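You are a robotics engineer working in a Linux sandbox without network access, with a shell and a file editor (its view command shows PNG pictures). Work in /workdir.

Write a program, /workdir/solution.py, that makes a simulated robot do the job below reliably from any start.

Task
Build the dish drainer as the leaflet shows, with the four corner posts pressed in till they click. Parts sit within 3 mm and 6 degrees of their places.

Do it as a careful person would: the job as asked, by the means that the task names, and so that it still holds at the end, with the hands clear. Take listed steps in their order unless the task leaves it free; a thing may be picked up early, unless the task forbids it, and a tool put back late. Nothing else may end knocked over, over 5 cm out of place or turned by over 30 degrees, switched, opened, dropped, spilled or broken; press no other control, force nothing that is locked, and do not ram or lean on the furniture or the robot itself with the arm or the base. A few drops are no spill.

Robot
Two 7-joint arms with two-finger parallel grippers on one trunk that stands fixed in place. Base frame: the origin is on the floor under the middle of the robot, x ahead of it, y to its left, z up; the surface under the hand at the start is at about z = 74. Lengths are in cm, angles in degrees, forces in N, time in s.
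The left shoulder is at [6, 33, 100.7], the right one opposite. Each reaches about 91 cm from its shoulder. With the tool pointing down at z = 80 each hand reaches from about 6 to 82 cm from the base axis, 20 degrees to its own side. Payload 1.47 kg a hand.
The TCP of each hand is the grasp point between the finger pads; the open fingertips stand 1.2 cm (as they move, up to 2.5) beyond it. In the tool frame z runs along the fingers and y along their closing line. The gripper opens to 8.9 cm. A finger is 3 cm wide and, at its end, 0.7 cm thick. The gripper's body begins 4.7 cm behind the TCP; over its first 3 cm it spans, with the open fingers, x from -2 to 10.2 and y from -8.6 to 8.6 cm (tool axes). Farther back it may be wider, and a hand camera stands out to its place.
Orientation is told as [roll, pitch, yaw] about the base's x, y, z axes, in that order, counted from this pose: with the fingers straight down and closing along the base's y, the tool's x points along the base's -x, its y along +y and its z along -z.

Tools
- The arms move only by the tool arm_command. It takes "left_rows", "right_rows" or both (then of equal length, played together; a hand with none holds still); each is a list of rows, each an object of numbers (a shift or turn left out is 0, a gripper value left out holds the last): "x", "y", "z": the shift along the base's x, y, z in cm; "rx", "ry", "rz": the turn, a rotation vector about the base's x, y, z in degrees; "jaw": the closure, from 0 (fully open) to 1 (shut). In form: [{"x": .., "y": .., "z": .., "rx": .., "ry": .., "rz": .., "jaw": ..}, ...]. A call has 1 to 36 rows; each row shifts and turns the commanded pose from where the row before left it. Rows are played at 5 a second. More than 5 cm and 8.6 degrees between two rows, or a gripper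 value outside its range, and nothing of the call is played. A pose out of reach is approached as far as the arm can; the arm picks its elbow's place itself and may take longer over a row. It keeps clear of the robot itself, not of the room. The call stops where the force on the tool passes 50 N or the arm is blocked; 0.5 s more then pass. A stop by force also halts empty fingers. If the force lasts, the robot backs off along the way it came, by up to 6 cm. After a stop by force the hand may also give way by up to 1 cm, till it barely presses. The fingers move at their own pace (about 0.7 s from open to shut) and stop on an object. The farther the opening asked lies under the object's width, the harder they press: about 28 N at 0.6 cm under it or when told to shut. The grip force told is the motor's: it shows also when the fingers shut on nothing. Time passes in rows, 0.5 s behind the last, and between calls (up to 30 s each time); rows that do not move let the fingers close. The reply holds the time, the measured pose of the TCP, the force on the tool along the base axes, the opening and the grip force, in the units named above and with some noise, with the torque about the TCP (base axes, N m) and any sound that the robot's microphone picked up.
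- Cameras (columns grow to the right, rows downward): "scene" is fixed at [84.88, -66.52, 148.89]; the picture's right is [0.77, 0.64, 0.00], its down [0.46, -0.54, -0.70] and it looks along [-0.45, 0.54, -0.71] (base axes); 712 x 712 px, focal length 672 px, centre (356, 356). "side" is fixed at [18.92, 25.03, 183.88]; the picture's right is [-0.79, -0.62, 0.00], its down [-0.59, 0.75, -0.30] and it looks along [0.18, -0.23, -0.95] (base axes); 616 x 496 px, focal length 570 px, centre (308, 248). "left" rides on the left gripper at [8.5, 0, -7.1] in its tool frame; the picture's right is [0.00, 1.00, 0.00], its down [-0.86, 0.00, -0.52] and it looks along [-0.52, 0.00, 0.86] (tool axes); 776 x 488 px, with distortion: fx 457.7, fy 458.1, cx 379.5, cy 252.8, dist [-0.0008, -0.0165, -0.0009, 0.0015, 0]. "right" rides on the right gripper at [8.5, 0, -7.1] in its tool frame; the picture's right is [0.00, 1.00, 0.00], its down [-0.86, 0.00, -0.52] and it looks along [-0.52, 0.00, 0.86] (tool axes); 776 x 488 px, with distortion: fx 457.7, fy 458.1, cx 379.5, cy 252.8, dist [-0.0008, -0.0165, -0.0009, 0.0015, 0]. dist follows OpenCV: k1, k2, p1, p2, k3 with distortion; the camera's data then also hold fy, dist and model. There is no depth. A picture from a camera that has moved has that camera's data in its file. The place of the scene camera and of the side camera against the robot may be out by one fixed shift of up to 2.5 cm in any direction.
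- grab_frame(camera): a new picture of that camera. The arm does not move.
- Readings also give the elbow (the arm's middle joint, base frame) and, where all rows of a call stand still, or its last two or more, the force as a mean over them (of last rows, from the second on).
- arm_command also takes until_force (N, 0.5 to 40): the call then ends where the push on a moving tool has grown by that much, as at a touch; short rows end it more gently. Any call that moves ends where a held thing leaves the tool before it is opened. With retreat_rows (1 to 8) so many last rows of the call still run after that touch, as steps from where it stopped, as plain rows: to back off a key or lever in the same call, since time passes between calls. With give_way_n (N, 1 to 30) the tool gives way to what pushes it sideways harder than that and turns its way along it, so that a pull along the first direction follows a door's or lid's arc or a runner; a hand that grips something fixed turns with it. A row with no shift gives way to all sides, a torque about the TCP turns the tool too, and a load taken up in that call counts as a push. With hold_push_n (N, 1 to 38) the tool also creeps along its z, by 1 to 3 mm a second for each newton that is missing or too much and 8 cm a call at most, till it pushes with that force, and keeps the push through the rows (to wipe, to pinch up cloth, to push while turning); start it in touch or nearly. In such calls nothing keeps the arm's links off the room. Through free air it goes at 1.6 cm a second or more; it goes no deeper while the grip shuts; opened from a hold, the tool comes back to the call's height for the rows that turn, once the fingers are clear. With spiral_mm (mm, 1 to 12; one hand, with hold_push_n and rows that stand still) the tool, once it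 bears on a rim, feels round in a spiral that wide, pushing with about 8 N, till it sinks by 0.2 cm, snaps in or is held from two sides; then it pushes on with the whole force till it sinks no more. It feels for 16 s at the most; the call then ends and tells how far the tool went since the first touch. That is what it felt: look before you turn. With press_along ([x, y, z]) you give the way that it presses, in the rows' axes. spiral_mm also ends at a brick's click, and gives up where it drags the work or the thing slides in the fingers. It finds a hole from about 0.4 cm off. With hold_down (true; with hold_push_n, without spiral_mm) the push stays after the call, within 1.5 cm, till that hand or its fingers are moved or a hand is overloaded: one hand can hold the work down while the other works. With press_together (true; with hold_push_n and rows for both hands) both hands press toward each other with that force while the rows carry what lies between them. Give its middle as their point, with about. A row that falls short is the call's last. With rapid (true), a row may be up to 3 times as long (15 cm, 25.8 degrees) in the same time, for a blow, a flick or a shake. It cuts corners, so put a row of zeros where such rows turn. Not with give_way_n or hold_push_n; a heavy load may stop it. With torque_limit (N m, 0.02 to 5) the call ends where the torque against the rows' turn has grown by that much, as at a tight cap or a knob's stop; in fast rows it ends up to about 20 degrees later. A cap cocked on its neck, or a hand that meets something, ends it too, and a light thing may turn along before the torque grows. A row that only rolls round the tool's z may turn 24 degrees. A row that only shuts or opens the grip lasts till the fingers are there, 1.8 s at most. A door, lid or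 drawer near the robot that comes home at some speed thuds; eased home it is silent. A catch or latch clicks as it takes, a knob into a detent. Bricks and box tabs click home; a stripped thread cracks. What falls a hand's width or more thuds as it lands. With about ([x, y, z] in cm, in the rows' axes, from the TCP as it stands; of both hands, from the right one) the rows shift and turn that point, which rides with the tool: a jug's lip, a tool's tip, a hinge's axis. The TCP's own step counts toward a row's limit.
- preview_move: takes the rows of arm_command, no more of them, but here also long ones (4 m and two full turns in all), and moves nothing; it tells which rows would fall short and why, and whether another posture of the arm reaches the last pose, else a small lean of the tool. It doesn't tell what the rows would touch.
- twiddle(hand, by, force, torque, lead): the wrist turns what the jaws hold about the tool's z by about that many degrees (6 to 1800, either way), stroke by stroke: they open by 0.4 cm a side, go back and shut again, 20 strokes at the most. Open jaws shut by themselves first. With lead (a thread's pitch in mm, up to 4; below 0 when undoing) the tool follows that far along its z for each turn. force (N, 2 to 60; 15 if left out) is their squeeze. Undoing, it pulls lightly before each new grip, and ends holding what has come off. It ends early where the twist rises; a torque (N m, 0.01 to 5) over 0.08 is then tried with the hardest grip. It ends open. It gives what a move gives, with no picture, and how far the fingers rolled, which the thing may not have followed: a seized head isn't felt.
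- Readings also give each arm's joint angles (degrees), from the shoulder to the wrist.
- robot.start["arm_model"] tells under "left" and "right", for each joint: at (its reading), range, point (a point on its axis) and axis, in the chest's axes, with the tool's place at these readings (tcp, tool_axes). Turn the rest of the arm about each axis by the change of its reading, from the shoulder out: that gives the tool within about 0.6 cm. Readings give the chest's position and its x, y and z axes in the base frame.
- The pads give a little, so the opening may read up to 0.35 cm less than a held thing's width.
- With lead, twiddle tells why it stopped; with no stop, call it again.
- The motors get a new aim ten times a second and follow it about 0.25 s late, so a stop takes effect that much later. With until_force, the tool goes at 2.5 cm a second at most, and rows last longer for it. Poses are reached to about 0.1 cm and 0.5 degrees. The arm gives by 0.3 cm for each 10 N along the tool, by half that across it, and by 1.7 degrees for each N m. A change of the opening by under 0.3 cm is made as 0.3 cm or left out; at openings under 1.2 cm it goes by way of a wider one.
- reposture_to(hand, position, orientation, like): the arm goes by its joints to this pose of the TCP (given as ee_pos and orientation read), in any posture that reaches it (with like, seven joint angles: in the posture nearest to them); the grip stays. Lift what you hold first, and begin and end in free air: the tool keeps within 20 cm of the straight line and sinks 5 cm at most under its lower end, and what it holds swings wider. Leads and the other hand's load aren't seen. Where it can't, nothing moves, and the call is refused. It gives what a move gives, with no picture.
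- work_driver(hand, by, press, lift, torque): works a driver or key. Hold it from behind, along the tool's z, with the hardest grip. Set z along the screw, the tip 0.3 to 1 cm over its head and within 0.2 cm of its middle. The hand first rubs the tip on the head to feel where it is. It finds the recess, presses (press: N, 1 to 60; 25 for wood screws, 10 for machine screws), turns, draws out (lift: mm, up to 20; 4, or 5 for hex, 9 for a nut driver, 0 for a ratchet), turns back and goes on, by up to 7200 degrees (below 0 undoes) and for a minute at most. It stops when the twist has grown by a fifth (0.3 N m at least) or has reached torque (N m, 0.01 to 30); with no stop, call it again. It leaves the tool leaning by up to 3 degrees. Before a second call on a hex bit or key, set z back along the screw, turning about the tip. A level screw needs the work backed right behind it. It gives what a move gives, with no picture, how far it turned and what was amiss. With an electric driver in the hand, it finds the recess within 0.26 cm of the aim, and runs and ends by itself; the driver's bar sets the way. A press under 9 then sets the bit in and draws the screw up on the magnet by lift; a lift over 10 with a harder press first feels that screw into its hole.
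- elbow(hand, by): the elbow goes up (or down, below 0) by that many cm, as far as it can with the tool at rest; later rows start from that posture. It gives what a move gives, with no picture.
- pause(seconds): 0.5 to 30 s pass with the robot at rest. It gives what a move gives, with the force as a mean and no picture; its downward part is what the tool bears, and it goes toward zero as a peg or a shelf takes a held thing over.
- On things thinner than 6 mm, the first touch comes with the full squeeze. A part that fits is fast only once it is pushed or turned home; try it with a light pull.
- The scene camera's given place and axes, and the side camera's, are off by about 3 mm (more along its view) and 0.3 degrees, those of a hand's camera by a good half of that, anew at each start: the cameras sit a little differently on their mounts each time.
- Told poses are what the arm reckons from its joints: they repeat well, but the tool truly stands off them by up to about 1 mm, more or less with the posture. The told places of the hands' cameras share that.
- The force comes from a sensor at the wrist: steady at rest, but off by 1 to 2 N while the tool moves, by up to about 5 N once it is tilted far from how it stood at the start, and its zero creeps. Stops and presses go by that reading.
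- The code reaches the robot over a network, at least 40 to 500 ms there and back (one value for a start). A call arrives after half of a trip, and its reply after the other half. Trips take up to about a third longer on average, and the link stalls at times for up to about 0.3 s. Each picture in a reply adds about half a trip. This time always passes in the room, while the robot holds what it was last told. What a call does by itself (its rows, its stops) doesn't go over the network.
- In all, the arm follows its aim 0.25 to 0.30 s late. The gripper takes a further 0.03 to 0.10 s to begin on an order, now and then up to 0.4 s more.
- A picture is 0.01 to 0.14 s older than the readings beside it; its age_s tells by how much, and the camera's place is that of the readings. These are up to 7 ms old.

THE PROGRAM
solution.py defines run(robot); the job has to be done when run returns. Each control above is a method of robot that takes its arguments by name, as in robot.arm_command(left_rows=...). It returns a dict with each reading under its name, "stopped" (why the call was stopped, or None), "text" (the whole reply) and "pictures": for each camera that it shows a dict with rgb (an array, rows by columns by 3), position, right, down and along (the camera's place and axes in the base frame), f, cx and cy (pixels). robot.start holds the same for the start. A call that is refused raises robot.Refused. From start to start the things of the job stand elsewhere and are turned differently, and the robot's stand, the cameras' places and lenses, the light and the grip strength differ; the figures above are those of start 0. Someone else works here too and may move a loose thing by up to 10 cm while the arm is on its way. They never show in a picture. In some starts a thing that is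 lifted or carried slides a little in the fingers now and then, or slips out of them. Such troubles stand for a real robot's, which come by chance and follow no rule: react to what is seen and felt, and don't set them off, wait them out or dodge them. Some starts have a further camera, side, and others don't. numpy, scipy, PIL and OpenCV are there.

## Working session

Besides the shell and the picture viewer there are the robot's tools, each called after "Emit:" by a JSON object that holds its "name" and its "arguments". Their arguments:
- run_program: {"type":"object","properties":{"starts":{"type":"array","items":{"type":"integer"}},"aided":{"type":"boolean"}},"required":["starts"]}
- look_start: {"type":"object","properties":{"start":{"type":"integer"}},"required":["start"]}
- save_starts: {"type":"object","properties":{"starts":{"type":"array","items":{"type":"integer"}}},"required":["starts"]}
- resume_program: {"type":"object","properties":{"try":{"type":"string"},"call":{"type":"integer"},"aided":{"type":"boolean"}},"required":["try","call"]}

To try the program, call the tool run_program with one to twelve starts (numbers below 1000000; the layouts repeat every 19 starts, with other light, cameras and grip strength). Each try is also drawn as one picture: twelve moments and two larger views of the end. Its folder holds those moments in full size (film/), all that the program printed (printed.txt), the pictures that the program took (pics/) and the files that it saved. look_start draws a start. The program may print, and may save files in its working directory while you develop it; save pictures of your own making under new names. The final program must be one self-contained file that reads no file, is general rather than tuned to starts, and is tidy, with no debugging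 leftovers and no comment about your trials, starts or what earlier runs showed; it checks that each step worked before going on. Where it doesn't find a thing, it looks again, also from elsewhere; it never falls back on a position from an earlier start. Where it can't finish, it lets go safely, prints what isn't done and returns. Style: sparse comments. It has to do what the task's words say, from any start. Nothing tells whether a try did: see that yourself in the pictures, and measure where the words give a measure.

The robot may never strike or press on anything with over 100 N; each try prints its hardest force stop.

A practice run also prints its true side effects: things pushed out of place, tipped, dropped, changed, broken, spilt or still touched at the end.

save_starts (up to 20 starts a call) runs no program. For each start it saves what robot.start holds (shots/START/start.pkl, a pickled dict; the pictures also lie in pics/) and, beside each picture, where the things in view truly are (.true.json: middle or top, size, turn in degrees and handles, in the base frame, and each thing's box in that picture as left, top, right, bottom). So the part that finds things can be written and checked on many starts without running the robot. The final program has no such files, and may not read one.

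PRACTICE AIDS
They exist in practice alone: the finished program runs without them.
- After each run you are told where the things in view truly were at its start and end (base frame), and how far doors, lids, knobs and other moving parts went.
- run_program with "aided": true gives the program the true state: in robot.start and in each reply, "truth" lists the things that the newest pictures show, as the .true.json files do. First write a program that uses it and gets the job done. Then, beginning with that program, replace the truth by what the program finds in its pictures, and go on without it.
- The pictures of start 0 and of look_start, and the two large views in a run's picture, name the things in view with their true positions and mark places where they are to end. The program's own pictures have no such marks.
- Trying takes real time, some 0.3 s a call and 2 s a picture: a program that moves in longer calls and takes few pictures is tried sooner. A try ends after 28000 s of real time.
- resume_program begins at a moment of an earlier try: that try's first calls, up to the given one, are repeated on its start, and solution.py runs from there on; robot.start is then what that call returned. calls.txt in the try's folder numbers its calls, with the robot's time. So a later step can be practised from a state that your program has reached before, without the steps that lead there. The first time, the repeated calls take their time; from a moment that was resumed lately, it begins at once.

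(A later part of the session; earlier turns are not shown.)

```bash
cd /workdir && sed -n 331,800p src/70_job.py
```

```text
        if arm.follow(arm.path(shifted(goal, start * way), 3)) or arm.shift((.5 * shallow - start) * way, 1., until_force=6):
            dbg('BUMP', arm.T, goal)
            raise Trouble('the fingers met something')
        if shallow:
            growth = finger_reach(grasp.width) - finger_reach(plan.opening)
            arm.shift(-(.9 + growth) * way, .12, until_force=3)
            if grasp.rough:
                arm.shift((.07 + growth) * way)
        arm.jaw(0)
        dbg(' grip', arm.width, arm.force, inv(goal) @ arm.T)
        if not -.25 < arm.width - grasp.width < (.6 if grasp.rough else .4 if grasp.shallow else .2):
            raise Trouble('the grip missed')
        part.attach(arm)
        if not grasp.rough:
            part.local = twist(untwist(grasp.rock @ part.local @ plan.take) * (1, 0, 1, 0, 1, 0)) @ inv(plan.take)
        if loose and part.kind in BARS:
            expected = part.middle()
            self.in_hand(part, [arm.look()], part.local, 1)
            if norm(part.middle() - expected) > 1.5:
                part.attach(None)
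                raise Trouble(f'the {part.kind} has been moved')
        if giver:
            giver.jaw(min(giver.width + 1.2, OPEN))
            giver.shift(14 * way_out(giver.T, True))
            self.make_way(arm)
        elif arm.shift(3 * EZ, 1.):
            raise Trouble('the lift was stopped')

    def in_hand(self, part, views, grasped, play):
        """Fits a held part, first as it was grasped and then slid or turned between the pads. Returns how
        well it shows and how it is now taken to be grasped, which changes only where it has plainly moved."""
        pivot = inv(grasped) @ frame(1.4 * EZ)

        def attempt(start, shift, turn):
            part.local = start
            share, count = fit(views, [part], [Free(part, shift, turn, pivot)], self.bodies, .3)[part]
            return (share - .35) * count, share, part.local

        slides = [shifted(grasped, z * EZ) for z in np.arange(-2, 2.1, .5)]
        axis = np.eye(3)[np.abs(grasped[0, :3]).argmax()]
        span = np.ptp(part.shape.skin @ axis) / 2 + 2
        rounds = [slides, [grasped @ frame(x * axis) for x in np.arange(-span, span, .6)]]
        rounds += [[turned(T, frame(pitch=s * pitch), 1.4 * EZ) for T in slides for s in (-1, 1)] for pitch in (8, 16, 25)]
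        steady = best = attempt(grasped, (.05, .03, 0), (.5, 0, .3))
        for starts in rounds:
            best = max(best, *(attempt(T, (.3, .05 * play, .3), (play, 4, play / 2)) for T in starts), key=lambda f: f[0])
            if best[1] > (.7 if part.kind in BARS else .6):
                break
        moved = best[0] > steady[0] + .15 * abs(steady[0]) + 4
        dbg(' SLID' if moved else ' aim part', steady[:2], 'wide', best[:2], inv(pivot) @ inv(grasped) @ best[2] @ pivot)
        _, share, part.local = best if moved else steady
        return share, part.local if moved else grasped

    def aim(self, plan, grasped):
        """Looks at the held part and at its place with both cameras, and corrects both."""
        arm, part = plan.arm, plan.part
        if arm.width < grasps(part.kind)[plan.grasp].width - .2:
            raise Trouble(f'the {part.kind} has slipped out')
        own, side = views = arm.look(), self.other(arm).look()
        root, group = self.family(plan.slot)
        hover = inv(root.local) @ shifted(arm.T, 3 * EZ)

        def anchor():
            shares = (fit([own], group, [level(root, .1, .1)], self.bodies, .3), fit([side], group, [Free(side.slack, .15, 0)], self.bodies, .3))
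            dbg('  anchor', shares[0][root], shares[1][root], side.slack.local[:3, 3])
            return max(rating(*share[root]) for share in shares) > .4

        if not anchor():
            side.slack.local = np.eye(4)
            fit(views, group, [level(root, .5, 2)], self.bodies, 1.1)
            dbg(' aim again', root.local)
            if not anchor():
                self.relocate(root, arm, root.local[:3, 3].copy())
                self.travel(arm, root.local @ hover)
                self.watch(arm, part.middle())
                return self.aim(plan, grasped)
        return self.in_hand(part, views, grasped, 1)[1]

    def corner_first(self, arm, tool):
        """Dips one corner of the holder into the frame and draws it into the frame's corner."""
        corner = np.array([2.5, -4.25, 0])
        inward = -np.sign(corner)
        for offset, height, tilt, step in ((.25, 1.6, 1, 1.), (.25, .8, 1, .2), (-.14, .8, 1, .1), (-.14, .5, 1, .1), (-.04, .4, 0, .1)):
            goal = tool(frame(offset * inward + height * EZ) @ turned(np.eye(4), frame(pitch=5 * tilt, roll=4 * tilt), corner))
            stopped = arm.follow(arm.path(goal, step), until_force=4) if height == .8 and offset > 0 else arm.follow(arm.path(goal, step))
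            dbg('  corner', (arm.T - goal)[:3, 3], arm.force, bool(stopped))

    def lower(self, plan):
        """Lets the held part down into its slot, looking again and feeling for the way where it catches."""
        arm, part, slot = plan.arm, plan.part, plan.slot
        turn, grasped = plan.leave @ inv(plan.take), part.local

        def tool(offset):
            return slot.pose() @ offset @ turn @ inv(part.local)

        hover = tool(frame((slot.depth + 4) * EZ))
        self.make_way(arm, hover)
        self.travel(arm, hover)
        self.watch(arm, slot.middle() + (slot.depth + 1) * EZ)
        grasped = self.aim(plan, grasped)
        for attempt, probe in enumerate(PROBES):
            for _ in range(2):
                if arm.follow(arm.path(tool(frame((slot.depth + .5) * EZ)), 2)):
                    raise Trouble('the way down was stopped')
                grasped = self.aim(plan, grasped)
                goal = tool(frame((slot.depth + .5) * EZ))
                if np.abs(untwist(goal @ inv(arm.T))[3:]).max() < np.radians(.6) and norm((goal - arm.T)[:3, 3]) < .3:
                    break
            miss = (slot.pose() @ frame(probe) - part.pose() @ inv(turn))[:3, 3] * (1, 1, 0)
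            if part.kind == 'holder' and slot.depth:
                self.corner_first(arm, tool)
            elif np.abs(miss).max() > .05:
                arm.shift(miss)
            seat = tool(np.eye(4))[2, 3]
            stopped = arm.shift((seat - 1 - arm.T[2, 3]) * EZ, .25, until_force=6)
            dbg(' down', attempt, 'miss', miss[:2], 'short', arm.T[2, 3] - seat, arm.force, bool(stopped))
            if arm.T[2, 3] - seat > .3 and attempt == len(PROBES) - 1:
                arm.feel_in(3)
                dbg(' spiral', arm.T[2, 3] - seat)
            tips_below = max(0, part.shape.lowest(part.pose()) - put(arm.T, hand_skin(round(arm.width, 1))[0])[:, 2].min())
            if arm.T[2, 3] - seat < .3 + tips_below * (part.kind == 'runner') or not slot.depth:
                return
            arm.shift((seat + slot.depth + .5 - arm.T[2, 3]) * EZ, 1.)
        raise Trouble(f'the {part.kind} would not go in')

    def click(self, arm, slot):
        for force in (18, 35):
            if 'snap' not in arm.heard:
                arm.shift(-1.5 * EZ, .15, until_force=force)
                dbg(' press', force, arm.force, arm.heard)
        if 'snap' in arm.heard:
            self.clicked.add(slot)

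    def place(self, plan):
        arm, part, slot = plan.arm, plan.part, plan.slot
        if slot.parent is None:
            self.make_way(arm)
            return self.travel(arm, slot.pose() @ plan.leave)
        arm.heard = ''
        self.lower(plan)
        if part.kind == 'post' and slot.parent is self.base:
            self.click(arm, slot)
        arm.jaw(.93 if part.kind == 'hoop' else release_width(grasps(part.kind)[plan.grasp]))
        dbg(' release', arm.width)
        part.parent, part.local = slot.parent, slot.local
        rises = [*np.arange(.3, 3.4, .3), 6] if part.kind == 'hoop' else [1.5, 3, 4.5, 6]
        arm.follow([shifted(arm.T, rise * way_out(arm.T)) for rise in rises])
        if not slot.depth:
            part.attach(None)

    def measure(self, slot, views):
        """Fits the part in a slot, within the play that it has there. Tells how well it shows."""
        part, found = self.placed[slot], []
        for lean in (0, -4, 4) if part.kind == 'hoop' else (0,):
            part.local = slot.local @ turned(np.eye(4), frame(pitch=lean), .8 * EZ)
            play = Free(part, (.03, .03, 0), (.2, 2, .3), frame(.8 * EZ)) if part.kind == 'hoop' else Free(part, (.04, .04, 0), .3)
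            found.append((*fit(views, [part], [play], self.bodies, .3)[part], part.local))
        share, count, part.local = max(found, key=lambda f: f[0])
        dbg(' check', part.kind, share, count, inv(slot.local) @ part.local)
        if part.kind not in ('hoop', 'holder'):
            part.local = slot.local
        return share, count

    def point_at(self, slot, centre, radius):
        """Brings shut fingers over the top of a fitted part, a ball about the height centre.
        Returns the arm and the point of the part that they would touch."""
        plan = self.planner(clearance=.15).plan(slot, slot)
        if not plan.arm:
            raise Trouble(f'a fitted {slot.kind} cannot be reached')
        arm, rest = plan.arm, slot.pose() @ plan.take
        top = put(slot.pose(), centre * EZ) - radius * rest[:3, 2]
        self.make_way(arm, rest)
        arm.jaw(0)
        self.travel(arm, shifted(rest, top - put(rest, finger_reach(0) * EZ) + 4 * EZ))
        return arm, put(inv(slot.pose()), top)

    def press_home(self, slot):
        """Presses on the top of a post that did not click while it was held."""
        arm = self.point_at(slot, 7.75, .35)[0]
        arm.heard = ''
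        arm.shift(-5 * EZ, .3, until_force=4)
        self.click(arm, slot)
        arm.shift(4 * EZ)

    def straighten(self, slot):
        """Sets the shut fingers on the crown of a leaning hoop and draws it upright."""
        hoop, (arm, crown) = self.placed[slot], self.point_at(slot, 4.05, 4.31)
        for attempt in range(5):
            view = arm.look()
            fit([view], self.family(slot)[1], [level(self.base, .1, .1)], self.bodies, .3)
            if self.measure(slot, [view])[0] < .4 or apart(hoop, slot)[1] < 2 or attempt == 4:
                return
            top, across = put(hoop.pose(), crown), slot.pose()[:3, 0]
            arm.shift(top - put(arm.T, finger_reach(0) * EZ) + .8 * EZ)
            arm.shift(-1.4 * EZ, .12, until_force=3)
            dbg(' straighten', put(arm.T, finger_reach(0) * EZ) - top, arm.force)
            draw = (hoop.pose()[:3, 3] - top) @ across * across
            arm.follow([shifted(arm.T, share * draw - .12 * EZ) for share in (0, 0, *np.linspace(0, 1.3, 9), 1.3, 1.15, 1, 1, 1)])
            dbg('  drawn', put(arm.T, finger_reach(0) * EZ) - put(slot.pose(), crown), arm.force)
            arm.follow([shifted(arm.T, z * EZ) for z in (.1, .2, .4, 2, 4)])

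    def check(self, plan):
        arm, part, slot = plan.arm, plan.part, plan.slot
        view = arm.look()
        self.placed[slot] = part
        fit([view], self.family(slot)[1], [level(self.base, .1, .15)], self.bodies, .5 if part.kind == 'holder' else .3)
        if self.measure(slot, [view])[0] < .42:
            del self.placed[slot]
            raise Trouble(f'the {part.kind} does not show in its place')
        if part.kind == 'hoop' and apart(part, slot)[1] > 2:
            self.straighten(slot)
        if part.kind == 'post' and slot not in self.clicked:
            self.press_home(slot)

    def set_down(self, plan):
        """Puts the held part on the nearest free spot, to be gripped anew. Tells whether there is one."""
        arm, part = plan.arm, plan.part
        planner, width = self.planner(), release_width(grasps(part.kind)[plan.grasp])
        for spot in sorted(self.spots(part), key=lambda s: norm(s.middle() - part.middle())):
            if leave := planner.best(arm, spot, plan.grasp, (width,)):
                self.place(plan._replace(slot=spot, leave=leave[1]))
                return True
        return False

    def let_go(self, part):
        """Lowers a held part onto the emptiest stretch of a board, however it hangs in the fingers."""
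        arm = hand_on(part)
        skin, relief, board = self.outline(arm), self.relief(), self.boards[self.arms.index(arm)]
        ways = [put(board.pose(), (x, y, 0)) - part.middle() for x in (-7, 0, 7) for y in (-6, 0, 6)]
        poses = [shifted(arm.T, d + relief.lift(put(arm.T, skin) + d) * EZ) for d in ways]
        self.make_way(arm)
        self.approach(arm, arm.within_reach(min(poses, key=lambda T: T[2, 3])))
        arm.shift(-18 * EZ, .5, until_force=4)
        arm.jaw(arm.width + 1.5)
        part.attach(None)
        arm.shift(6 * way_out(arm.T))

    def seek(self, part):
        """Finds a part anew; it may turn out to sit in its place after all."""
        self.placed = {slot: other for slot, other in self.placed.items() if other is not part}
        self.find(part)
        for slot in self.slots[part.kind]:
            if slot not in self.placed and np.less(apart(part, slot), (.3, 6)).all():
                self.placed[slot], part.parent, part.local = part, slot.parent, slot.local

    def recover(self, plan, tries):
        arm, part, holder = plan.arm, plan.part, hand_on(plan.part)
        if holder is not arm:
            arm.jaw(plan.opening)
            arm.shift((12 if holder else 4) * way_out(arm.T, holder))
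        if holder and holder.width < .15:
            part.attach(None)
            holder.shift(4 * way_out(holder.T))
        elif holder:
            if tries % 3 and (holder is not arm or self.set_down(plan)):
                return
            self.let_go(part)
        self.seek(part)

    def step(self, kind, depth, places):
        slots = self.slots.setdefault(kind, [Slot(kind, frame(p), parent, depth) for parent, p in places])
        tries = 0
        while tries or (todo := [s for s in slots if s not in self.placed]):
            try:
                if tries:
                    self.recover(self.plan, tries)
                    tries = 0
                    continue
                plan = self.plan = self.choose(todo)
                dbg('==', kind, plan.arm.side, plan.cost, plan.take, plan.slot.local, 'direct' if plan.slot in slots else 'VIA')
                if not hand_on(plan.part):
                    self.make_way(plan.arm, plan.part.parent and taking(plan))
                plan.arm.jaw(plan.opening)
                if self.examine(plan):
                    self.pick(plan)
                    self.place(plan)
                    if plan.slot in slots:
                        self.check(plan)
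                        if self.troubles(plan.part):
                            self.audit()
            except Trouble as trouble:
                dbg('TROUBLE', str(trouble), self.plan.arm.T, self.plan.arm.width)
                self.failed.append((self.plan.part, self.plan.arm, self.plan.grasp))
                tries = self.troubles(self.plan.part)
                if tries > 8:
                    raise Lost(str(trouble)) from trouble
        return [self.placed[s] for s in slots]

    def audit(self):
        """Looks the drainer over and mends what it can. Tells whether all was well."""
        arm = self.plan.arm
        arm.jaw(OPEN)
        views = self.look_round(arm, self.base.middle() + 4 * EZ, 27)
        fit(views, self.family(self.base)[1], [level(self.base, .2, .3)] + [Free(v.slack, .04, 0) for v in views], self.bodies, .5)
        seen = {slot: self.measure(slot, views) for slot in self.placed}
        missing = [slot for slot, (share, count) in seen.items() if share < .35 and count > 30]
        leaning = [slot for slot, part in self.placed.items() if part.kind == 'hoop' and apart(part, slot)[1] > 2.5]
        dbg('AUDIT', len(missing), len(leaning))
        for slot in missing:
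            self.seek(self.placed[slot])
        for slot in () if missing else leaning:
            self.straighten(slot)
        return not missing and not leaning

    def build(self):
        base = self.base
        self.step('runner', 1.4, [(base, (RUNNER_X, s * RUNNER_Y, FLOOR)) for s in (-1, 1)])
        self.step('hoop', 1.6, [(base, (RUNNER_X + x, 0, FLOOR)) for x in HOOP_HOLES])
        holder, = self.step('holder', 1.2, [(base, (FRAME_X, 0, FLOOR))])
        self.step('divider', 8.2, [(holder, (0, 0, .3))])
        self.step('post', 1.75, [(base, (i * SOCKET_X, j * SOCKET_Y, FLOOR)) for i, j in SIGNS])
        rails = self.step('rail', 1.5, [(base, (0, s * SOCKET_Y, FLOOR + SHOULDER)) for s in (-1, 1)])
        self.step('peg', 1.2, [(rail, (x, 0, .2)) for rail in rails for x in PEG_HOLES])

    def complete(self):
        for _ in range(4):
            self.build()
            with contextlib.suppress(Trouble):
                if self.audit():
                    return

    def withdraw(self):
        for part in filter(hand_on, self.bodies):
            self.let_go(part)
        for arm in self.arms:
            self.make_way(arm)

    def undone(self):
        fitted = [slot.kind for slot in self.placed]
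        notes = [f'{n - fitted.count(kind)} of {n} {kind}s not fitted' for kind, n in WANTED.items() if fitted.count(kind) < n]
        notes += [f'a {part.kind} is askew' for slot, part in self.placed.items() if not np.less(apart(part, slot), (.3, 6)).all()]
        return notes + ['a post was not heard to click' for slot in self.placed if slot.kind == 'post' and slot not in self.clicked]


def run(robot):
    job = Job(robot)
    try:
        job.survey()
        job.complete()
    except (Lost, Trouble, robot.Refused) as error:
        print('Stopped:', error)
    job.withdraw()
    notes = job.undone()
    print('Not done: ' + '; '.join(notes) if notes else 'The drainer is built.')
```

```bash
cd /workdir && cat lg.sh ev.sh hl.sh; ls runs | tail -15; ls runs/021_start79; ./lg.sh 021_start79 'cand' 0 300 | cut -c1-220 | head -120
```

```text
#!/bin/bash
# lg.sh RUN_startN [grep -v pattern] [from] [to]: compact log
f=$(ls -d /workdir/runs/$1*|head -1)/log.txt
grep -v -e cand -e "${2:-aim part}" $f | grep -v '^ ' | awk -v a=${3:-0} -v b=${4:-99999} '$1+0>=a && $1+0<=b' | cut -c1-260 | sed 's/-0\.00\b/0/g; s/\b0\.00\b/0/g; s/-0\.0\b/0/g; s/\b0\.0\b/0/g; s/\b0\././g; s/ True ()//' | awk '/==|TROUBLE/{printf "\n%s",$1} {$1=""; printf "%s;", $0}'; echo
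#!/bin/bash
# ev.sh RUN: the unusual events of each start
for d in /workdir/runs/$1_start*; do echo "--- $(basename $d)"; awk '/==/{k=$3" "$4} /DROP|TROUBLE|SLID|spiral|found|VIA|again|straighten|Lost|Error|BUMP|SHORT|real|GIVE|rake/{print $1,k":",substr($0,length($1)+2)}' $d/log.txt | grep -v "${2:-zzz}" | sed 's/; the commanded pose is now the measured one//; s/ it sank and bears again, or is held fro.*//; s/-0\.00\b/0/g; s/\b0\.00\b/0/g; s/-0\.0\b/0/g; s/\b0\.0\b/0/g; s/\b0\././g; s/  */ /g' | cut -c1-170; done
#!/bin/bash
for d in runs/$1_start*; do echo -n "$(basename $d): "; grep -e straighten -e "check hoop" -e AUDIT -e release $d/log.txt | awk '/AUDIT/{printf "\n    AUDIT "; next} /release/{if($3<1.2)printf "w%s ",$3; next} /check/{split($0,a,"|"); split(a[2],b," "); printf "%s ",b[2]; next}{printf "S "}'; echo; done
020_start63
020_start64
020_start73
021_start111
021_start79
021_start81
021_start82
021_start84
021_start85
021_start87
021_start88
021_start89
021_start90
021_start91
021_start92
calls.txt
film
film.png
log.txt
pics
printed.txt
rec.pkl
solution.py
state_233.pkl
state_251.pkl
state_283.pkl
state_30.pkl
state_303.pkl
state_321.pkl
state_341.pkl
state_359.pkl
state_379.pkl
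state_397.pkl
state_437.pkl
state_457.pkl
state_476.pkl
state_496.pkl
state_517.pkl
state_539.pkl
state_559.pkl
state_577.pkl
state_596.pkl
state_614.pkl
state_632.pkl
state_75.pkl
 fixture base <56.99 -1.16 74.00|0 0 -89.6> .77; UNWIND right <58.91 -6.01 103.89|179.9 -.2 -70.0> <58.90 -6.04 103.93|180.0 0 -70.2> False; lens <-.09 -.03 .03|0 .1 .1> <57.17 -1.10 74.00|0 0 -89.6> (.88 1868); fixture 
30 == runner left .32 <0 0 2.66|180.0 0 180.0> <-3.20 -4.00 .72|0 0 0> direct; pre runner (.83 188) moved <.01 .02 0|0 0 0> local <46.16 24.24 75.00|0 0 78.3>; grip 2.00 (0 .10 .20) <-.10 -.05 .05|0 -.2 0>; aim part (50.
75 == runner left 2.55 <0 1.92 .80|-90.0 0 180.0> <48.00 -1.15 85.04|-135.0 0 0> VIA; pre runner (.63 89) moved <0 0 -.03|0 .1 0> local <36.63 29.62 75.00|90.0 0 97.4>; grip 1.59 (.30 0 1.10) <.06 -.08 -.03|.1 .1 -.3>; S
94 TROUBLE the runner has been moved <37.49 29.65 76.97|-179.9 -.1 -82.4> 1.59; found runner (36.81 34.51 75.00) .58 <36.07 34.47 75.00|90.0 0 97.6>; found runner (36.86 34.57 75.00) .64 <36.05 34.48 75.00|90.0 0 97.6>; 
233 == runner left 2.42 <-2.64 1.92 .80|-90.0 0 180.0> <48.00 -1.15 85.04|-135.0 0 0> VIA; pre runner (.64 102) moved <0 0 -.01|0 0 0> local <36.05 34.49 75.00|90.0 0 97.6>; grip 1.59 (0 .10 .40) <-.15 .01 .05|.1 -.2 .2>
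251 == runner right 1.56 <2.64 0 -1.06|0 0 180.0> <-3.20 4.00 .72|0 0 0> direct; aim part (142.35 .83) wide (143.68 .84) <.13 0 0|.7 0 0>; pre runner (.86 125) moved <-.10 -.02 .03|-.8 0 0> local <-2.42 .80 1.89|-90.7 -.
283 == hoop left 0 <0 0 8.46|180.0 0 -90.0> <-9.45 0 .72|0 0 0> direct; pre hoop (.71 78) moved <-.01 -.03 0|.1 -.1 0> local <8.00 -10.24 1.20|.1 -.1 90.0>; grip .56 (0 -.10 .40) <0 -.02 .03|-.1 0 -.1>; anchor (.83 205) 
```

```bash
cd /workdir && ./hl.sh 021 | cut -c1-250; cat t19.py; cat lib/hook.py
```

```text
021_start111: w1.00 0.2 w1.00 -0.1 w1.00 0.6 w1.00 3.1 3.1 S 4.0 S -0.3 w1.00 0.3 w1.00 -0.2 -5.3 -0.1 -0.3 -0.1 0.5 -0.1 
    AUDIT -5.5 S -3.0 S -3.9 S 0.0 0.3 -0.3 -0.4 -0.1 0.3 -0.0 
    AUDIT 
021_start79: 
    AUDIT w1.00 -0.0 w1.00 0.1 w1.00 0.2 w1.00 0.3 w1.00 0.1 w1.00 0.2 5.3 3.7 -0.1 2.3 4.0 0.1 
    AUDIT 5.2 S -0.1 3.2 S -2.7 S 1.8 4.5 S -2.8 S -0.0 -0.1 -0.1 0.1 -0.1 0.0 0.3 
    AUDIT 
021_start81: w0.99 0.4 w0.99 0.5 w0.99 0.0 w0.99 0.3 w0.99 0.5 w0.99 0.3 0.4 0.3 0.1 -0.1 0.2 0.2 
    AUDIT 
021_start82: w0.99 0.2 w0.99 -0.1 w0.99 -0.3 w0.99 -0.1 w0.99 0.2 w0.99 -0.1 0.1 -5.2 -0.3 0.0 -0.1 -0.1 
    AUDIT -5.4 S -2.5 S 2.6 S 0.0 0.0 0.0 -0.2 0.1 0.1 0.1 
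    AUDIT 
021_start84: w1.01 0.3 w1.01 0.4 w1.01 -0.2 w1.01 -3.8 -3.8 S 0.3 w1.01 0.2 w1.01 0.2 0.4 0.3 0.2 0.8 0.0 0.7 
    AUDIT 
021_start85: w0.99 0.1 w0.99 -0.2 w0.99 -0.3 w0.99 0.4 w0.99 0.1 w0.99 -0.6 -5.4 0.1 -0.3 -5.2 0.3 -0.6 
    AUDIT -5.4 S 1.7 -4.3 S -3.4 S 0.2 0.2 0.1 0.0 0.7 0.3 0.2 
    AUDIT 
021_start87: w0.99 0.2 w0.99 0.3 w0.99 0.3 w0.99 -0.1 w0.99 -0.3 w0.99 -0.1 0.2 0.5 0.5 -5.0 -0.3 -0.0 
    AUDIT -5.2 S 2.4 S 0.5 0.1 0.3 0.4 0.3 -0.2 -0.3 
    AUDIT 
021_start88: w0.99 0.1 w0.99 0.2 w0.99 0.0 w0.99 0.0 w0.99 0.1 w0.99 -0.8 0.3 0.4 0.2 0.1 0.1 -0.5 
    AUDIT 
021_start89: w1.00 0.1 w1.00 0.1 w1.00 0.1 w1.00 -0.1 w1.00 0.3 w1.00 -1.9 0.4 0.1 0.3 -0.2 0.3 -4.1 
    AUDIT -4.0 S -4.1 S 1.9 0.2 0.3 0.1 -0.2 0.1 2.1 
    AUDIT 
021_start90: w1.00 -0.6 w1.00 0.0 w1.00 2.5 2.8 S -2.5 S 1.8 w1.00 -0.1 w1.00 0.1 w1.00 -0.4 -0.0 0.3 3.0 -0.2 0.1 -0.4 
    AUDIT 3.0 S 4.1 S -1.7 -0.0 0.2 -0.0 0.0 -0.0 -0.1 
    AUDIT 
021_start91: w1.01 0.4 w1.01 0.4 w1.01 1.1 w1.01 0.4 w1.01 0.3 w1.01 0.2 0.6 0.6 0.6 0.2 0.1 0.0 
    AUDIT 
021_start92: w1.00 0.2 w1.00 -0.2 w1.00 0.3 w1.00 0.2 w1.00 -0.0 w1.00 -0.0 0.7 0.2 -5.2 0.5 0.0 0.1 
    AUDIT -5.1 S -3.4 S 0.4 0.6 0.3 0.6 0.4 0.3 0.2 
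    AUDIT 
# montage of raw pictures by call range: t19.py RUN:FROM:TO ... 
import sys; sys.path.insert(0,'lib')
from dev import *
ims=[]
for a in sys.argv[1:]:
    run,lo,hi=a.split(':'); r=Replay(run); off=r.rec[0][3]
    for i,f in r.file.items():
        if int(lo)<=i+off<=int(hi):
            im=cv2.imread(f); cv2.putText(im,f'{run[-2:]}:{i+off}',(5,30),0,1,(0,255,255),2); ims.append(im)
mont('v/a.png',ims,3,.66)


# ---- dev hook
import pickle, time, traceback
NCALL = [0]
def _fmt(a):
    if isinstance(a, str): return a
    if isinstance(a, np.ndarray) and a.shape == (4, 4):
        e = Rotation.from_matrix(a[:3, :3]).as_euler('xyz', degrees=True)
        return '<%.2f %.2f %.2f|%.1f %.1f %.1f>' % (*a[:3, 3], *e)
    if isinstance(a, (list, tuple, np.ndarray)): return '(' + ' '.join(map(_fmt, a)) + ')'
    if isinstance(a, (float, np.floating)): return '%.2f' % a
    return str(a)
LOGF = []
def dbg(*a):
    import warnings
    with warnings.catch_warnings():
        warnings.simplefilter('ignore')
        s = '%d ' % NCALL[0] + ' '.join(map(_fmt, a))
    print(s, file=LOGF[0], flush=True) if LOGF else print(s)
class Recorder:
    def __init__(s, robot):
        s.robot, s.start, s.Refused = robot, robot.start, robot.Refused
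        s.f = open('rec.pkl', 'wb'); s.save('start', {}, robot.start)
    def save(s, name, k, r):
        r = dict(r); r['pictures'] = {c: {a: b for a, b in p.items() if a != 'rgb'} for c, p in (r.get('pictures') or {}).items()}
        pickle.dump((name, k, r, NCALL[0]), s.f); s.f.flush()
    def __getattr__(s, name):
        def call(**k):
            r = getattr(s.robot, name)(**k); NCALL[0] += 1; s.save(name, k, r); return r
        return call

import io, base64, zlib
class _P(pickle.Pickler):
    def persistent_id(s, o):
        if isinstance(o, type) and globals().get(o.__name__) is o and o.__name__ in ('Job', 'Arm', 'Body', 'Slot', 'View', 'Plan', 'Grasp'): return o.__name__
        if type(o).__name__ in ('Recorder', 'Replay'): return 'robot'
        if type(o).__name__ == 'View': return 'none'
def dump_job(job):
    f = io.BytesIO(); keep = [a.__dict__.pop('reply', None) for a in job.arms]
    _P(f).dump(job)
    for a, r in zip(job.arms, keep): a.reply = r
    return f.getvalue()
def load_job(data, robot):
    u = type('U', (pickle.Unpickler,), dict(persistent_load=lambda s, i: robot if i == 'robot' else None if i == 'none' else globals()[i]))(io.BytesIO(data))
    return u.load()
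_choose = Job.choose
def choose(s, *a, **k):
    if LOGF: open('state_%d.pkl' % NCALL[0], 'wb').write(dump_job(s))
    return _choose(s, *a, **k)
Job.choose = choose
RESUME = None
_run = run
def run(robot):
    LOGF.append(open('log.txt', 'w')); t = time.time()
    try:
        if RESUME:
            NCALL[0] = RESUME[0]
            job = load_job(zlib.decompress(base64.b64decode(RESUME[1])), Recorder(robot))
            for a in job.arms: a.read(robot.start)
            job.complete(); job.withdraw(); print(job.undone())
        else: _run(Recorder(robot))
    except Exception: dbg(traceback.format_exc()); print(traceback.format_exc()[-300:])
    dbg('real', time.time() - t, 'cpu', time.process_time())
STOP_AFTER = None
_check = Job.check
def check(s, plan):
    global STOP_AFTER
    _check(s, plan)
    if STOP_AFTER is not None:
        STOP_AFTER -= 1
        if STOP_AFTER <= 0: raise Lost('dev stop')
Job.check = check
```

```bash
cd /workdir && grep -v cand runs/021_start79/log.txt | awk '$1+0>=25 && $1+0<=285' | cut -c1-200; sed -n 75,100p runs/021_start79/calls.txt | cut -c1-200; cat runs/021_start79/printed.txt
```

```text
30 fixture rack <54.84 28.35 74.00|-0.0 -0.0 3.5> 0.77
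30 loose runner <46.18 24.22 75.00|-0.0 0.0 78.3> 0.69
30 loose runner <36.66 29.62 75.00|90.0 0.0 97.4> 0.68
30 fixture leaflet <75.70 -4.96 74.00|-0.0 0.0 6.0> 0.98
30 == runner left 0.32 <0.00 0.00 2.66|180.0 0.0 180.0> <-3.20 -4.00 0.72|0.0 0.0 0.0> direct
35 pre runner (0.83 188) moved <0.01 0.02 0.00|0.0 -0.0 -0.0> local <46.16 24.24 75.00|0.0 -0.0 78.3>
38  grip 2.00 (0.00 0.10 0.20) <-0.10 -0.05 0.05|0.0 -0.2 0.0>
39  aim part (50.40 0.77) wide (52.81 0.80) <-0.04 0.03 -0.08|0.1 0.4 -0.0>
49   anchor (0.71 160) (0.82 625) (-0.04 0.02 0.01)
49  aim part (116.45 0.78) wide (121.47 0.80) <0.06 0.00 -0.05|0.4 -0.0 0.0>
52   anchor (0.86 43) (0.84 534) (-0.07 0.01 0.01)
52  aim part (124.24 0.83) wide (128.26 0.84) <0.04 0.01 -0.04|0.0 -0.1 0.0>
54  down 0 miss (0.06 0.00) short 1.12 (0.30 0.40 -0.20) True
58   anchor (0.87 43) (0.84 535) (-0.07 0.01 0.01)
58  aim part (125.76 0.83) wide (128.22 0.84) <0.03 0.01 -0.02|-0.0 -0.1 0.0>
60  down 1 miss (-0.04 0.13) short 1.10 (-0.80 0.60 0.60) True
64   anchor (0.86 45) (0.83 535) (-0.07 -0.01 0.01)
64  aim part (125.98 0.83) wide (128.21 0.84) <0.03 0.01 -0.01|-0.0 -0.1 0.0>
66  down 2 miss (0.10 0.12) short 1.14 (-0.40 0.40 0.10) True
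70   anchor (0.87 45) (0.84 538) (-0.07 0.00 0.01)
70  aim part (122.56 0.81) wide (122.56 0.81) <0.02 0.01 -0.00|0.0 -0.0 0.1>
72  down 3 miss (-0.22 0.02) short -0.02 (0.80 0.50 0.80) True
73  release 2.84
75  check runner 0.84 190 <0.01 -0.02 0.00|0.0 0.1 0.0>
75 == runner left 2.55 <0.00 1.92 0.80|-90.0 0.0 180.0> <48.00 -1.15 85.04|-135.0 0.0 0.0> VIA
90 pre runner (0.63 89) moved <0.00 -0.00 -0.03|-0.0 0.1 0.0> local <36.63 29.62 75.00|90.0 -0.0 97.4>
93  grip 1.59 (0.30 0.00 1.10) <0.06 -0.08 -0.03|0.1 0.1 -0.3>
94  SLID (3.51 0.44) wide (18.05 0.91) <-4.85 -0.05 -0.23|0.1 -0.2 -0.2>
94 TROUBLE the runner has been moved <37.49 29.65 76.97|-179.9 -0.1 -82.4> 1.59
120 found runner (36.81 34.51 75.00) 0.58 <36.07 34.47 75.00|90.0 -0.0 97.6>
141 found runner (36.86 34.57 75.00) 0.64 <36.05 34.48 75.00|90.0 0.0 97.6>
148 found runner (51.99 40.84 75.00) 0.69 <36.09 34.48 75.00|90.0 0.0 97.6>
172 found runner (36.88 34.58 75.00) 0.65 <36.07 34.48 75.00|90.0 0.0 97.6>
179 found runner (51.99 13.84 75.00) 0.68 <36.07 34.47 75.00|90.0 -0.0 97.7>
203 found runner (36.86 34.57 75.00) 0.65 <36.06 34.49 75.00|90.0 0.0 97.6>
212 found runner (51.99 -16.16 75.00) 0.45 <55.24 -41.37 78.37|106.6 -1.4 0.1>
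219 found runner (55.24 -42.14 78.14) 0.29 <55.15 -41.23 77.34|116.8 0.0 -1.2>
226 found runner (51.99 -43.16 75.00) 0.39 <59.78 -16.08 76.41|91.4 2.2 178.7>
233 found runner (59.80 -15.28 76.39) 0.41 <59.43 -14.96 74.97|99.4 0.2 -179.4>
233 == runner left 2.42 <-2.64 1.92 0.80|-90.0 0.0 180.0> <48.00 -1.15 85.04|-135.0 0.0 0.0> VIA
244 pre runner (0.64 102) moved <0.00 -0.00 -0.01|-0.0 -0.0 0.0> local <36.05 34.49 75.00|90.0 -0.0 97.6>
247  grip 1.59 (0.00 0.10 0.40) <-0.15 0.01 0.05|0.1 -0.2 0.2>
248  aim part (20.64 0.80) wide (26.20 0.92) <-0.03 0.03 -0.17|0.0 -0.1 0.3>
251 == runner right 1.56 <2.64 -0.00 -1.06|0.0 0.0 180.0> <-3.20 4.00 0.72|0.0 0.0 0.0> direct
257  aim part (142.35 0.83) wide (143.68 0.84) <0.13 -0.00 0.00|0.7 0.0 -0.0>
257 pre runner (0.86 125) moved <-0.10 -0.02 0.03|-0.8 -0.0 -0.0> local <-2.42 0.80 1.89|-90.7 -0.2 -179.8>
260  grip 2.00 (0.40 -0.50 0.00) <0.04 -0.07 -0.02|0.1 -0.1 0.0>
268   anchor (0.71 170) (0.64 546) (0.06 0.10 0.10)
268  SLID (14.68 0.41) wide (98.12 0.75) <0.03 -0.01 0.11|0.9 -4.0 0.1>
271   anchor (0.78 70) (0.66 510) (0.08 0.08 0.06)
271  aim part (94.48 0.78) wide (95.02 0.78) <-0.02 0.00 0.03|-0.6 -0.2 -0.1>
272  down 0 miss (-0.01 0.01) short 0.05 (-0.40 0.80 1.50) True
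273  release 2.84
275  check runner 0.88 162 <-0.02 0.03 0.00|-0.1 0.0 0.0>
283  check runner 0.86 789 <0.03 -0.04 0.00|-0.4 0.1 -0.0>
283  check runner 0.87 741 <0.00 0.02 0.00|-0.0 0.2 -0.0>
283 AUDIT 0 0
283 == hoop left 0.00 <0.00 0.00 8.46|180.0 0.0 -90.0> <-9.45 0.00 0.72|0.0 0.0 0.0> direct
75 181.4 s grab_frame
76 183.8 s arm_command
77 185.1 s arm_command
78 186.4 s arm_command
79 189.9 s arm_command
80 190.8 s arm_command
81 194.7 s arm_command
82 195.9 s elbow
83 197.8 s arm_command
84 198.0 s grab_frame
85 199.5 s arm_command
86 200.8 s arm_command
87 202.2 s arm_command
88 203.5 s arm_command
89 204.4 s arm_command
90 204.6 s grab_frame
91 206.3 s arm_command
92 208.0 s arm_command
93 209.1 s arm_command
94 209.3 s grab_frame
95 212.2 s arm_command
96 213.3 s arm_command
97 214.7 s arm_command
98 216.0 s arm_command
99 217.3 s arm_command
100 218.4 s elbow
The drainer is built.
```

```bash
cd /workdir && python t19.py 021_start79:25:96 && echo ok
```

```text
ok
```

View /workdir/v/a.png

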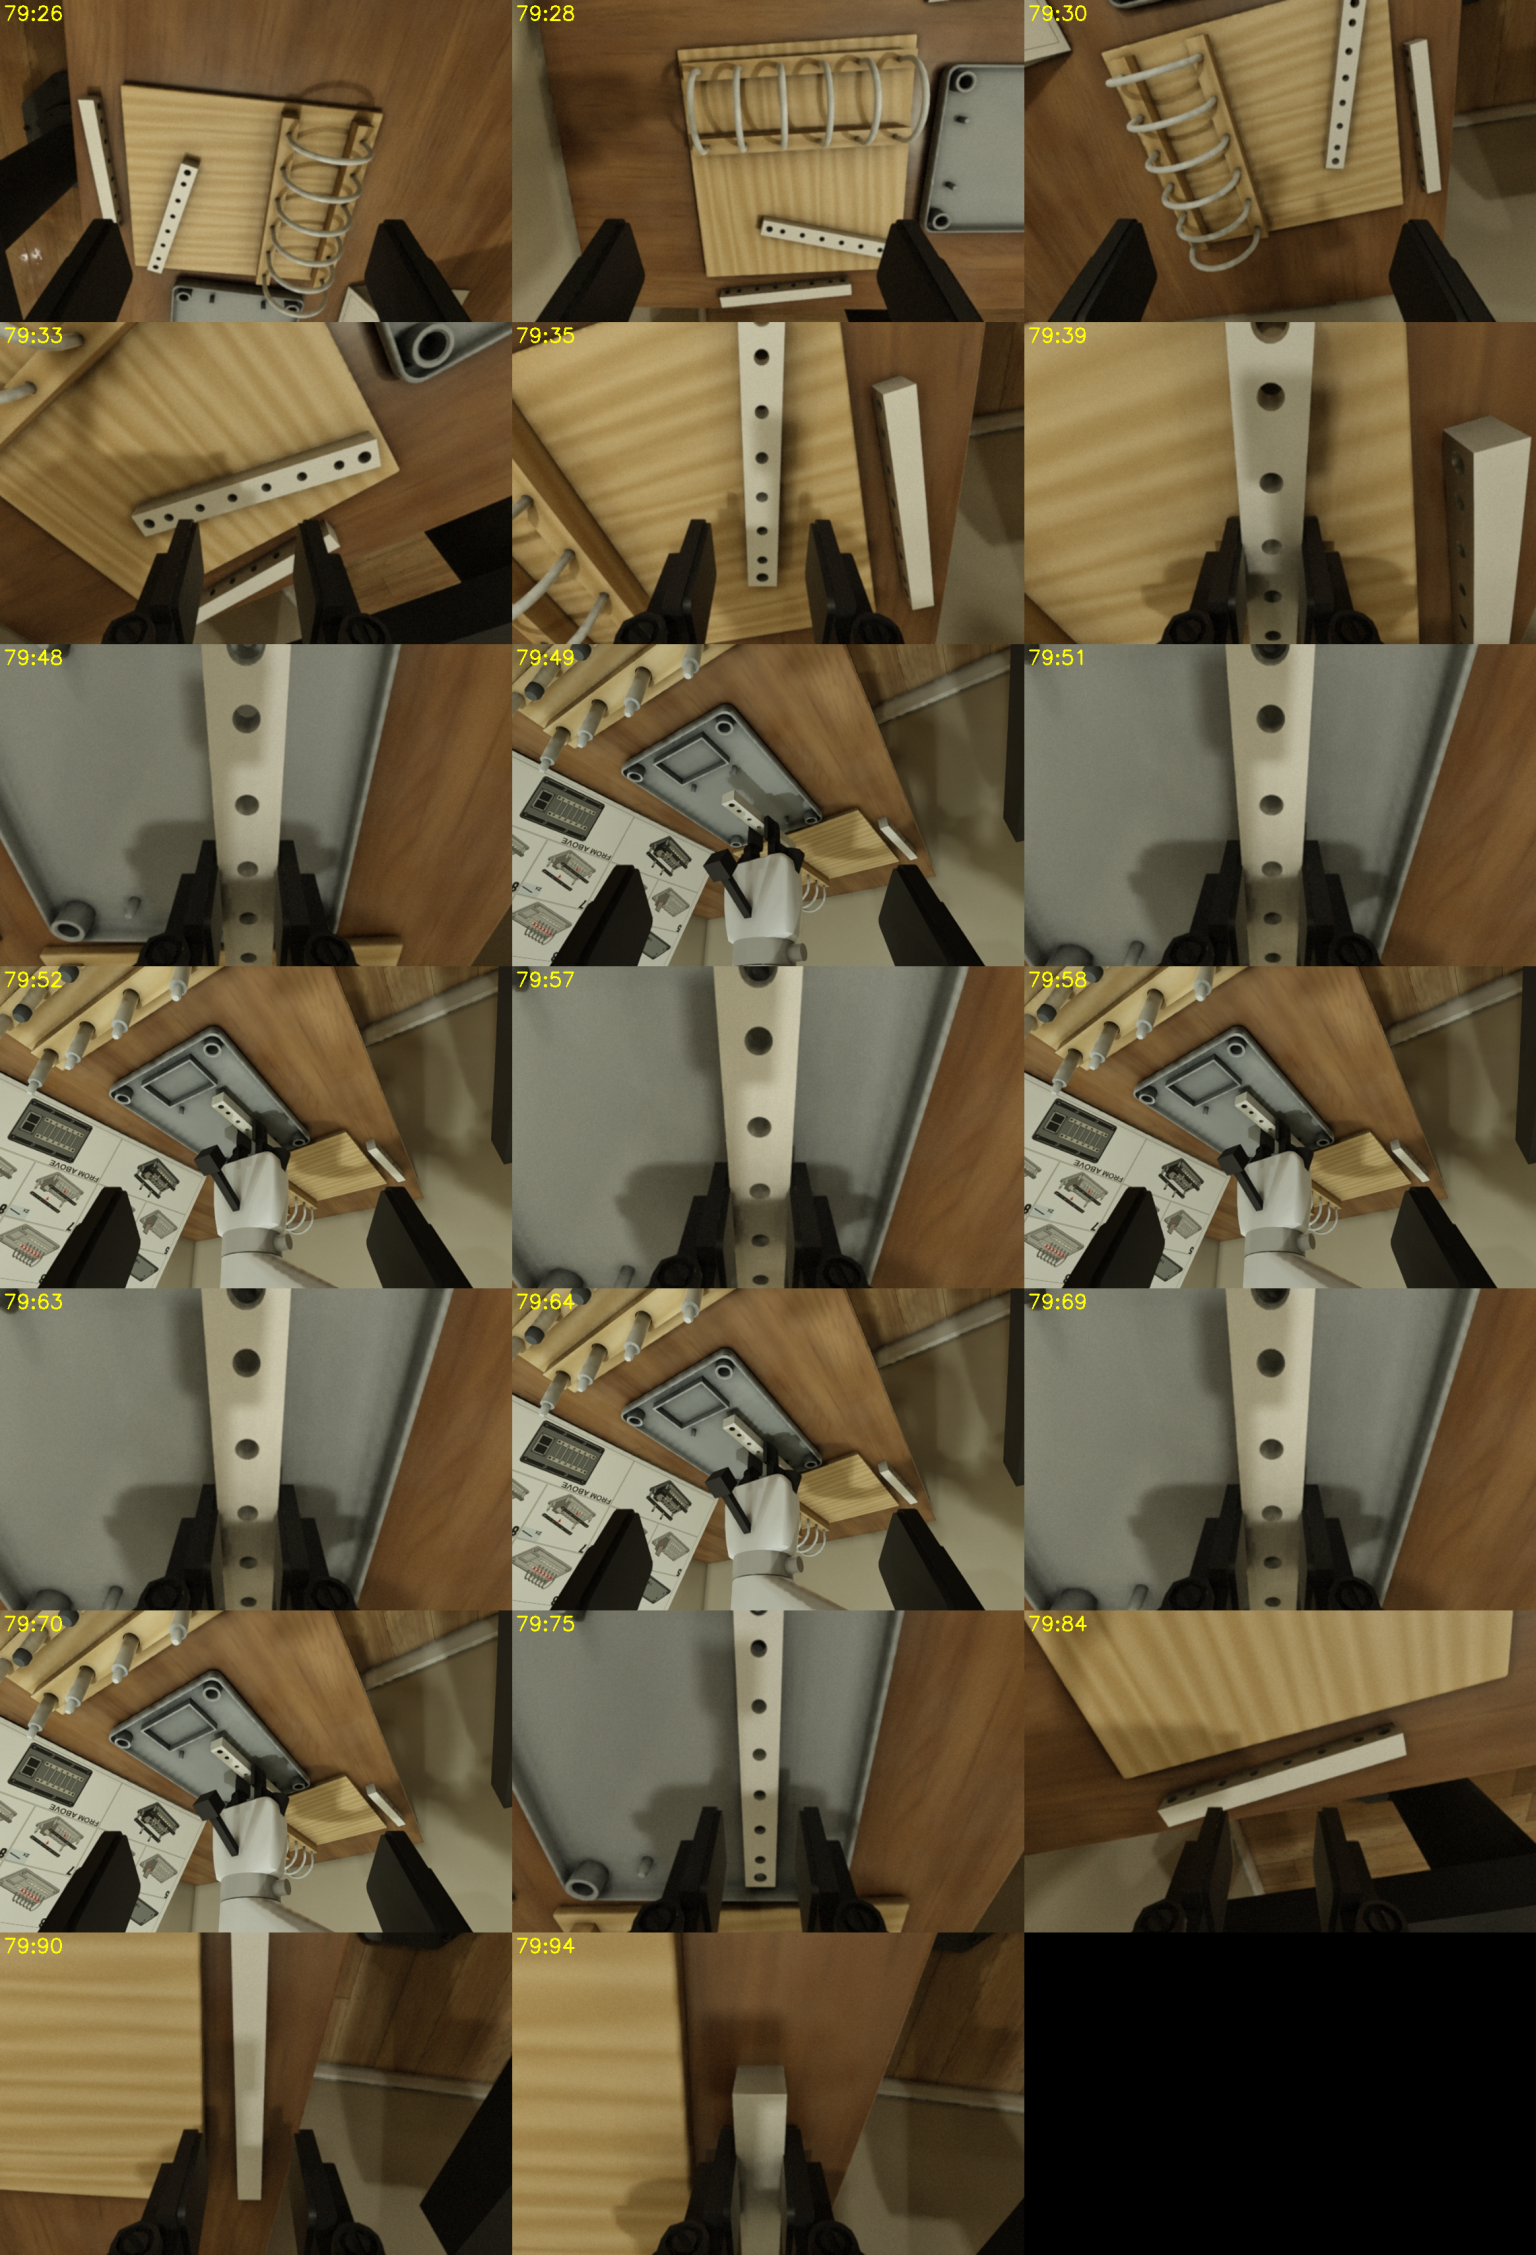

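```bash
cd /workdir && grep -h "fixture leaflet" runs/01[6-9]_*/log.txt runs/02*/log.txt | awk '{print $NF}' | sort -n | head -8 | tr '\n' ' '; echo; for k in base tray rack; do grep -h "fixture $k" runs/01[8-9]_*/log.txt runs/02*/log.txt | awk '{print $NF}' | sort -n | head -8 | tr '\n' ' '; echo; done; echo downs; for d in runs/021_* runs/018_*; do awk -v d=$(basename $d) '/==/{k=$3} / down /{if($3>0)print d,k,$0}' $d/log.txt; done | cut -c1-130; cat build.py; cat v/drop.py; cat lib/ed.py
```

```text
0.73 0.80 0.83 0.84 0.85 0.86 0.87 0.89 
0.61 0.66 0.68 0.71 0.72 0.72 0.76 0.76 
0.73 0.74 0.76 0.76 0.78 0.78 0.78 0.79 
0.72 0.75 0.76 0.77 0.77 0.77 0.77 0.77 
downs
021_start79 runner 60  down 1 miss (-0.04 0.13) short 1.10 (-0.80 0.60 0.60) True
021_start79 runner 66  down 2 miss (0.10 0.12) short 1.14 (-0.40 0.40 0.10) True
021_start79 runner 72  down 3 miss (-0.22 0.02) short -0.02 (0.80 0.50 0.80) True
021_start79 holder 434  down 1 miss (0.00 0.09) short -0.01 (2.50 2.40 0.40) True
021_start82 post 328  down 1 miss (-0.03 -0.05) short 0.12 (-0.20 -0.30 0.10) True
021_start84 runner 78  down 1 miss (-0.06 -0.06) short -0.02 (0.40 -0.10 0.10) True
021_start89 rail 346  down 1 miss (0.00 0.06) short -0.04 (0.00 -0.40 0.40) True
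021_start90 divider 291  down 1 miss (-0.07 0.07) short 8.32 (-0.40 0.00 0.80) True
021_start90 divider 297  down 2 miss (0.21 0.03) short 8.32 (-0.60 0.10 1.20) True
021_start90 divider 303  down 3 miss (-0.06 0.17) short 8.33 (-0.40 0.20 0.80) True
021_start90 divider 309  down 4 miss (0.13 -0.11) short 8.30 (-0.60 0.20 1.20) True
021_start90 divider 315  down 5 miss (0.08 0.13) short 8.30 (-0.40 0.20 0.90) True
021_start90 divider 321  down 6 miss (0.08 -0.00) short 8.30 (-0.70 0.20 1.20) True
021_start90 divider 359  down 1 miss (0.03 0.16) short 0.10 (-0.70 0.40 1.00) True
021_start92 divider 343  down 1 miss (0.02 -0.07) short 0.09 (-0.20 -0.20 0.00) True
021_start92 rail 481  down 1 miss (-0.01 0.04) short 0.02 (-0.20 -0.70 -0.60) True
018_start25 divider 244  down 1 miss (-0.01 0.08) short 0.07 (0.00 -0.70 0.00) True
018_start30 rail 367  down 1 miss (0.12 0.03) short 1.24 (-0.10 -0.30 0.20) True
018_start30 rail 373  down 2 miss (0.08 0.05) short 1.32 (0.10 0.50 -0.30) True
018_start30 rail 379  down 3 miss (-0.16 -0.04) short -0.03 (2.50 -1.30 0.90) True
import glob,sys,re
s=''.join(open(f).read() for f in sorted(glob.glob('/workdir/src/*.py')))
mode=sys.argv[1] if len(sys.argv)>1 else 'dev'
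if mode=='release': s=re.sub(r'(?m)^ *dbg\(.*\n','',s)
else: s+=open('/workdir/lib/hook.py').read()
if mode=='survey': s+='\nJob.build=lambda s: None\n'
if mode=='resume':
    import base64,zlib
    d=open(glob.glob(f'/workdir/runs/{sys.argv[2]}*')[0]+f'/state_{sys.argv[3]}.pkl','rb').read()
    s+=f'\nRESUME=({sys.argv[3]},{base64.b64encode(zlib.compress(d))!r})\n'
open('/workdir/solution.py','w').write(s)
for extra in sys.argv[4:] if mode=='resume' else sys.argv[2:]: open('/workdir/solution.py','a').write('\n'+(open(extra).read() if extra.endswith('.py') else extra)+'\n')
_pick = Job.pick
DROPPED = []
def pick(s, plan):
    _pick(s, plan)
    rng = s.__dict__.setdefault('rng', np.random.default_rng(int(abs(s.centre[0] * 1e5))))
    kinds = s.__dict__.setdefault('kinds', list(rng.permutation(['runner', 'hoop', 'hoop', 'holder', 'divider', 'post', 'post', 'rail', 'peg', 'peg'])[:3]))
    kind = plan.part.kind
    left = WANTED[kind] - sum(x.kind == kind for x in s.placed)
    if kind in kinds and kind not in DROPPED and plan.slot.parent and rng.random() < 1 / left:
        DROPPED.append(kind); arm = plan.arm; frac = rng.choice([0, 0, .3, .6, .9])
        if frac:
            goal = shifted(arm.T, (plan.slot.middle() - plan.part.middle()) * (1, 1, 0) * frac)
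            goal = shifted(goal, max(0, s.relief().lift(put(goal, s.outline(arm)))) * EZ)
            s.make_way(arm); s.travel(arm, arm.within_reach(goal))
        elif rng.random() < .5: arm.shift(-rng.uniform(0, 2) * EZ)
        dbg('DROP', kind, frac, plan.part.middle())
        arm.jaw(arm.width + 1); arm.jaw(0)
        if arm.width < .15: raise Trouble('dropped')
Job.pick = pick
def sub(f,a,b,n=1):
    s=open(f).read(); assert s.count(a)==n,(f,a,s.count(a)); open(f,'w').write(s.replace(a,b))
G,S,F,D,A,P,J=['/workdir/src/'+x for x in ('10_geom.py','20_shapes.py','30_fit.py','40_find.py','50_arm.py','60_plan.py','70_job.py')]
```

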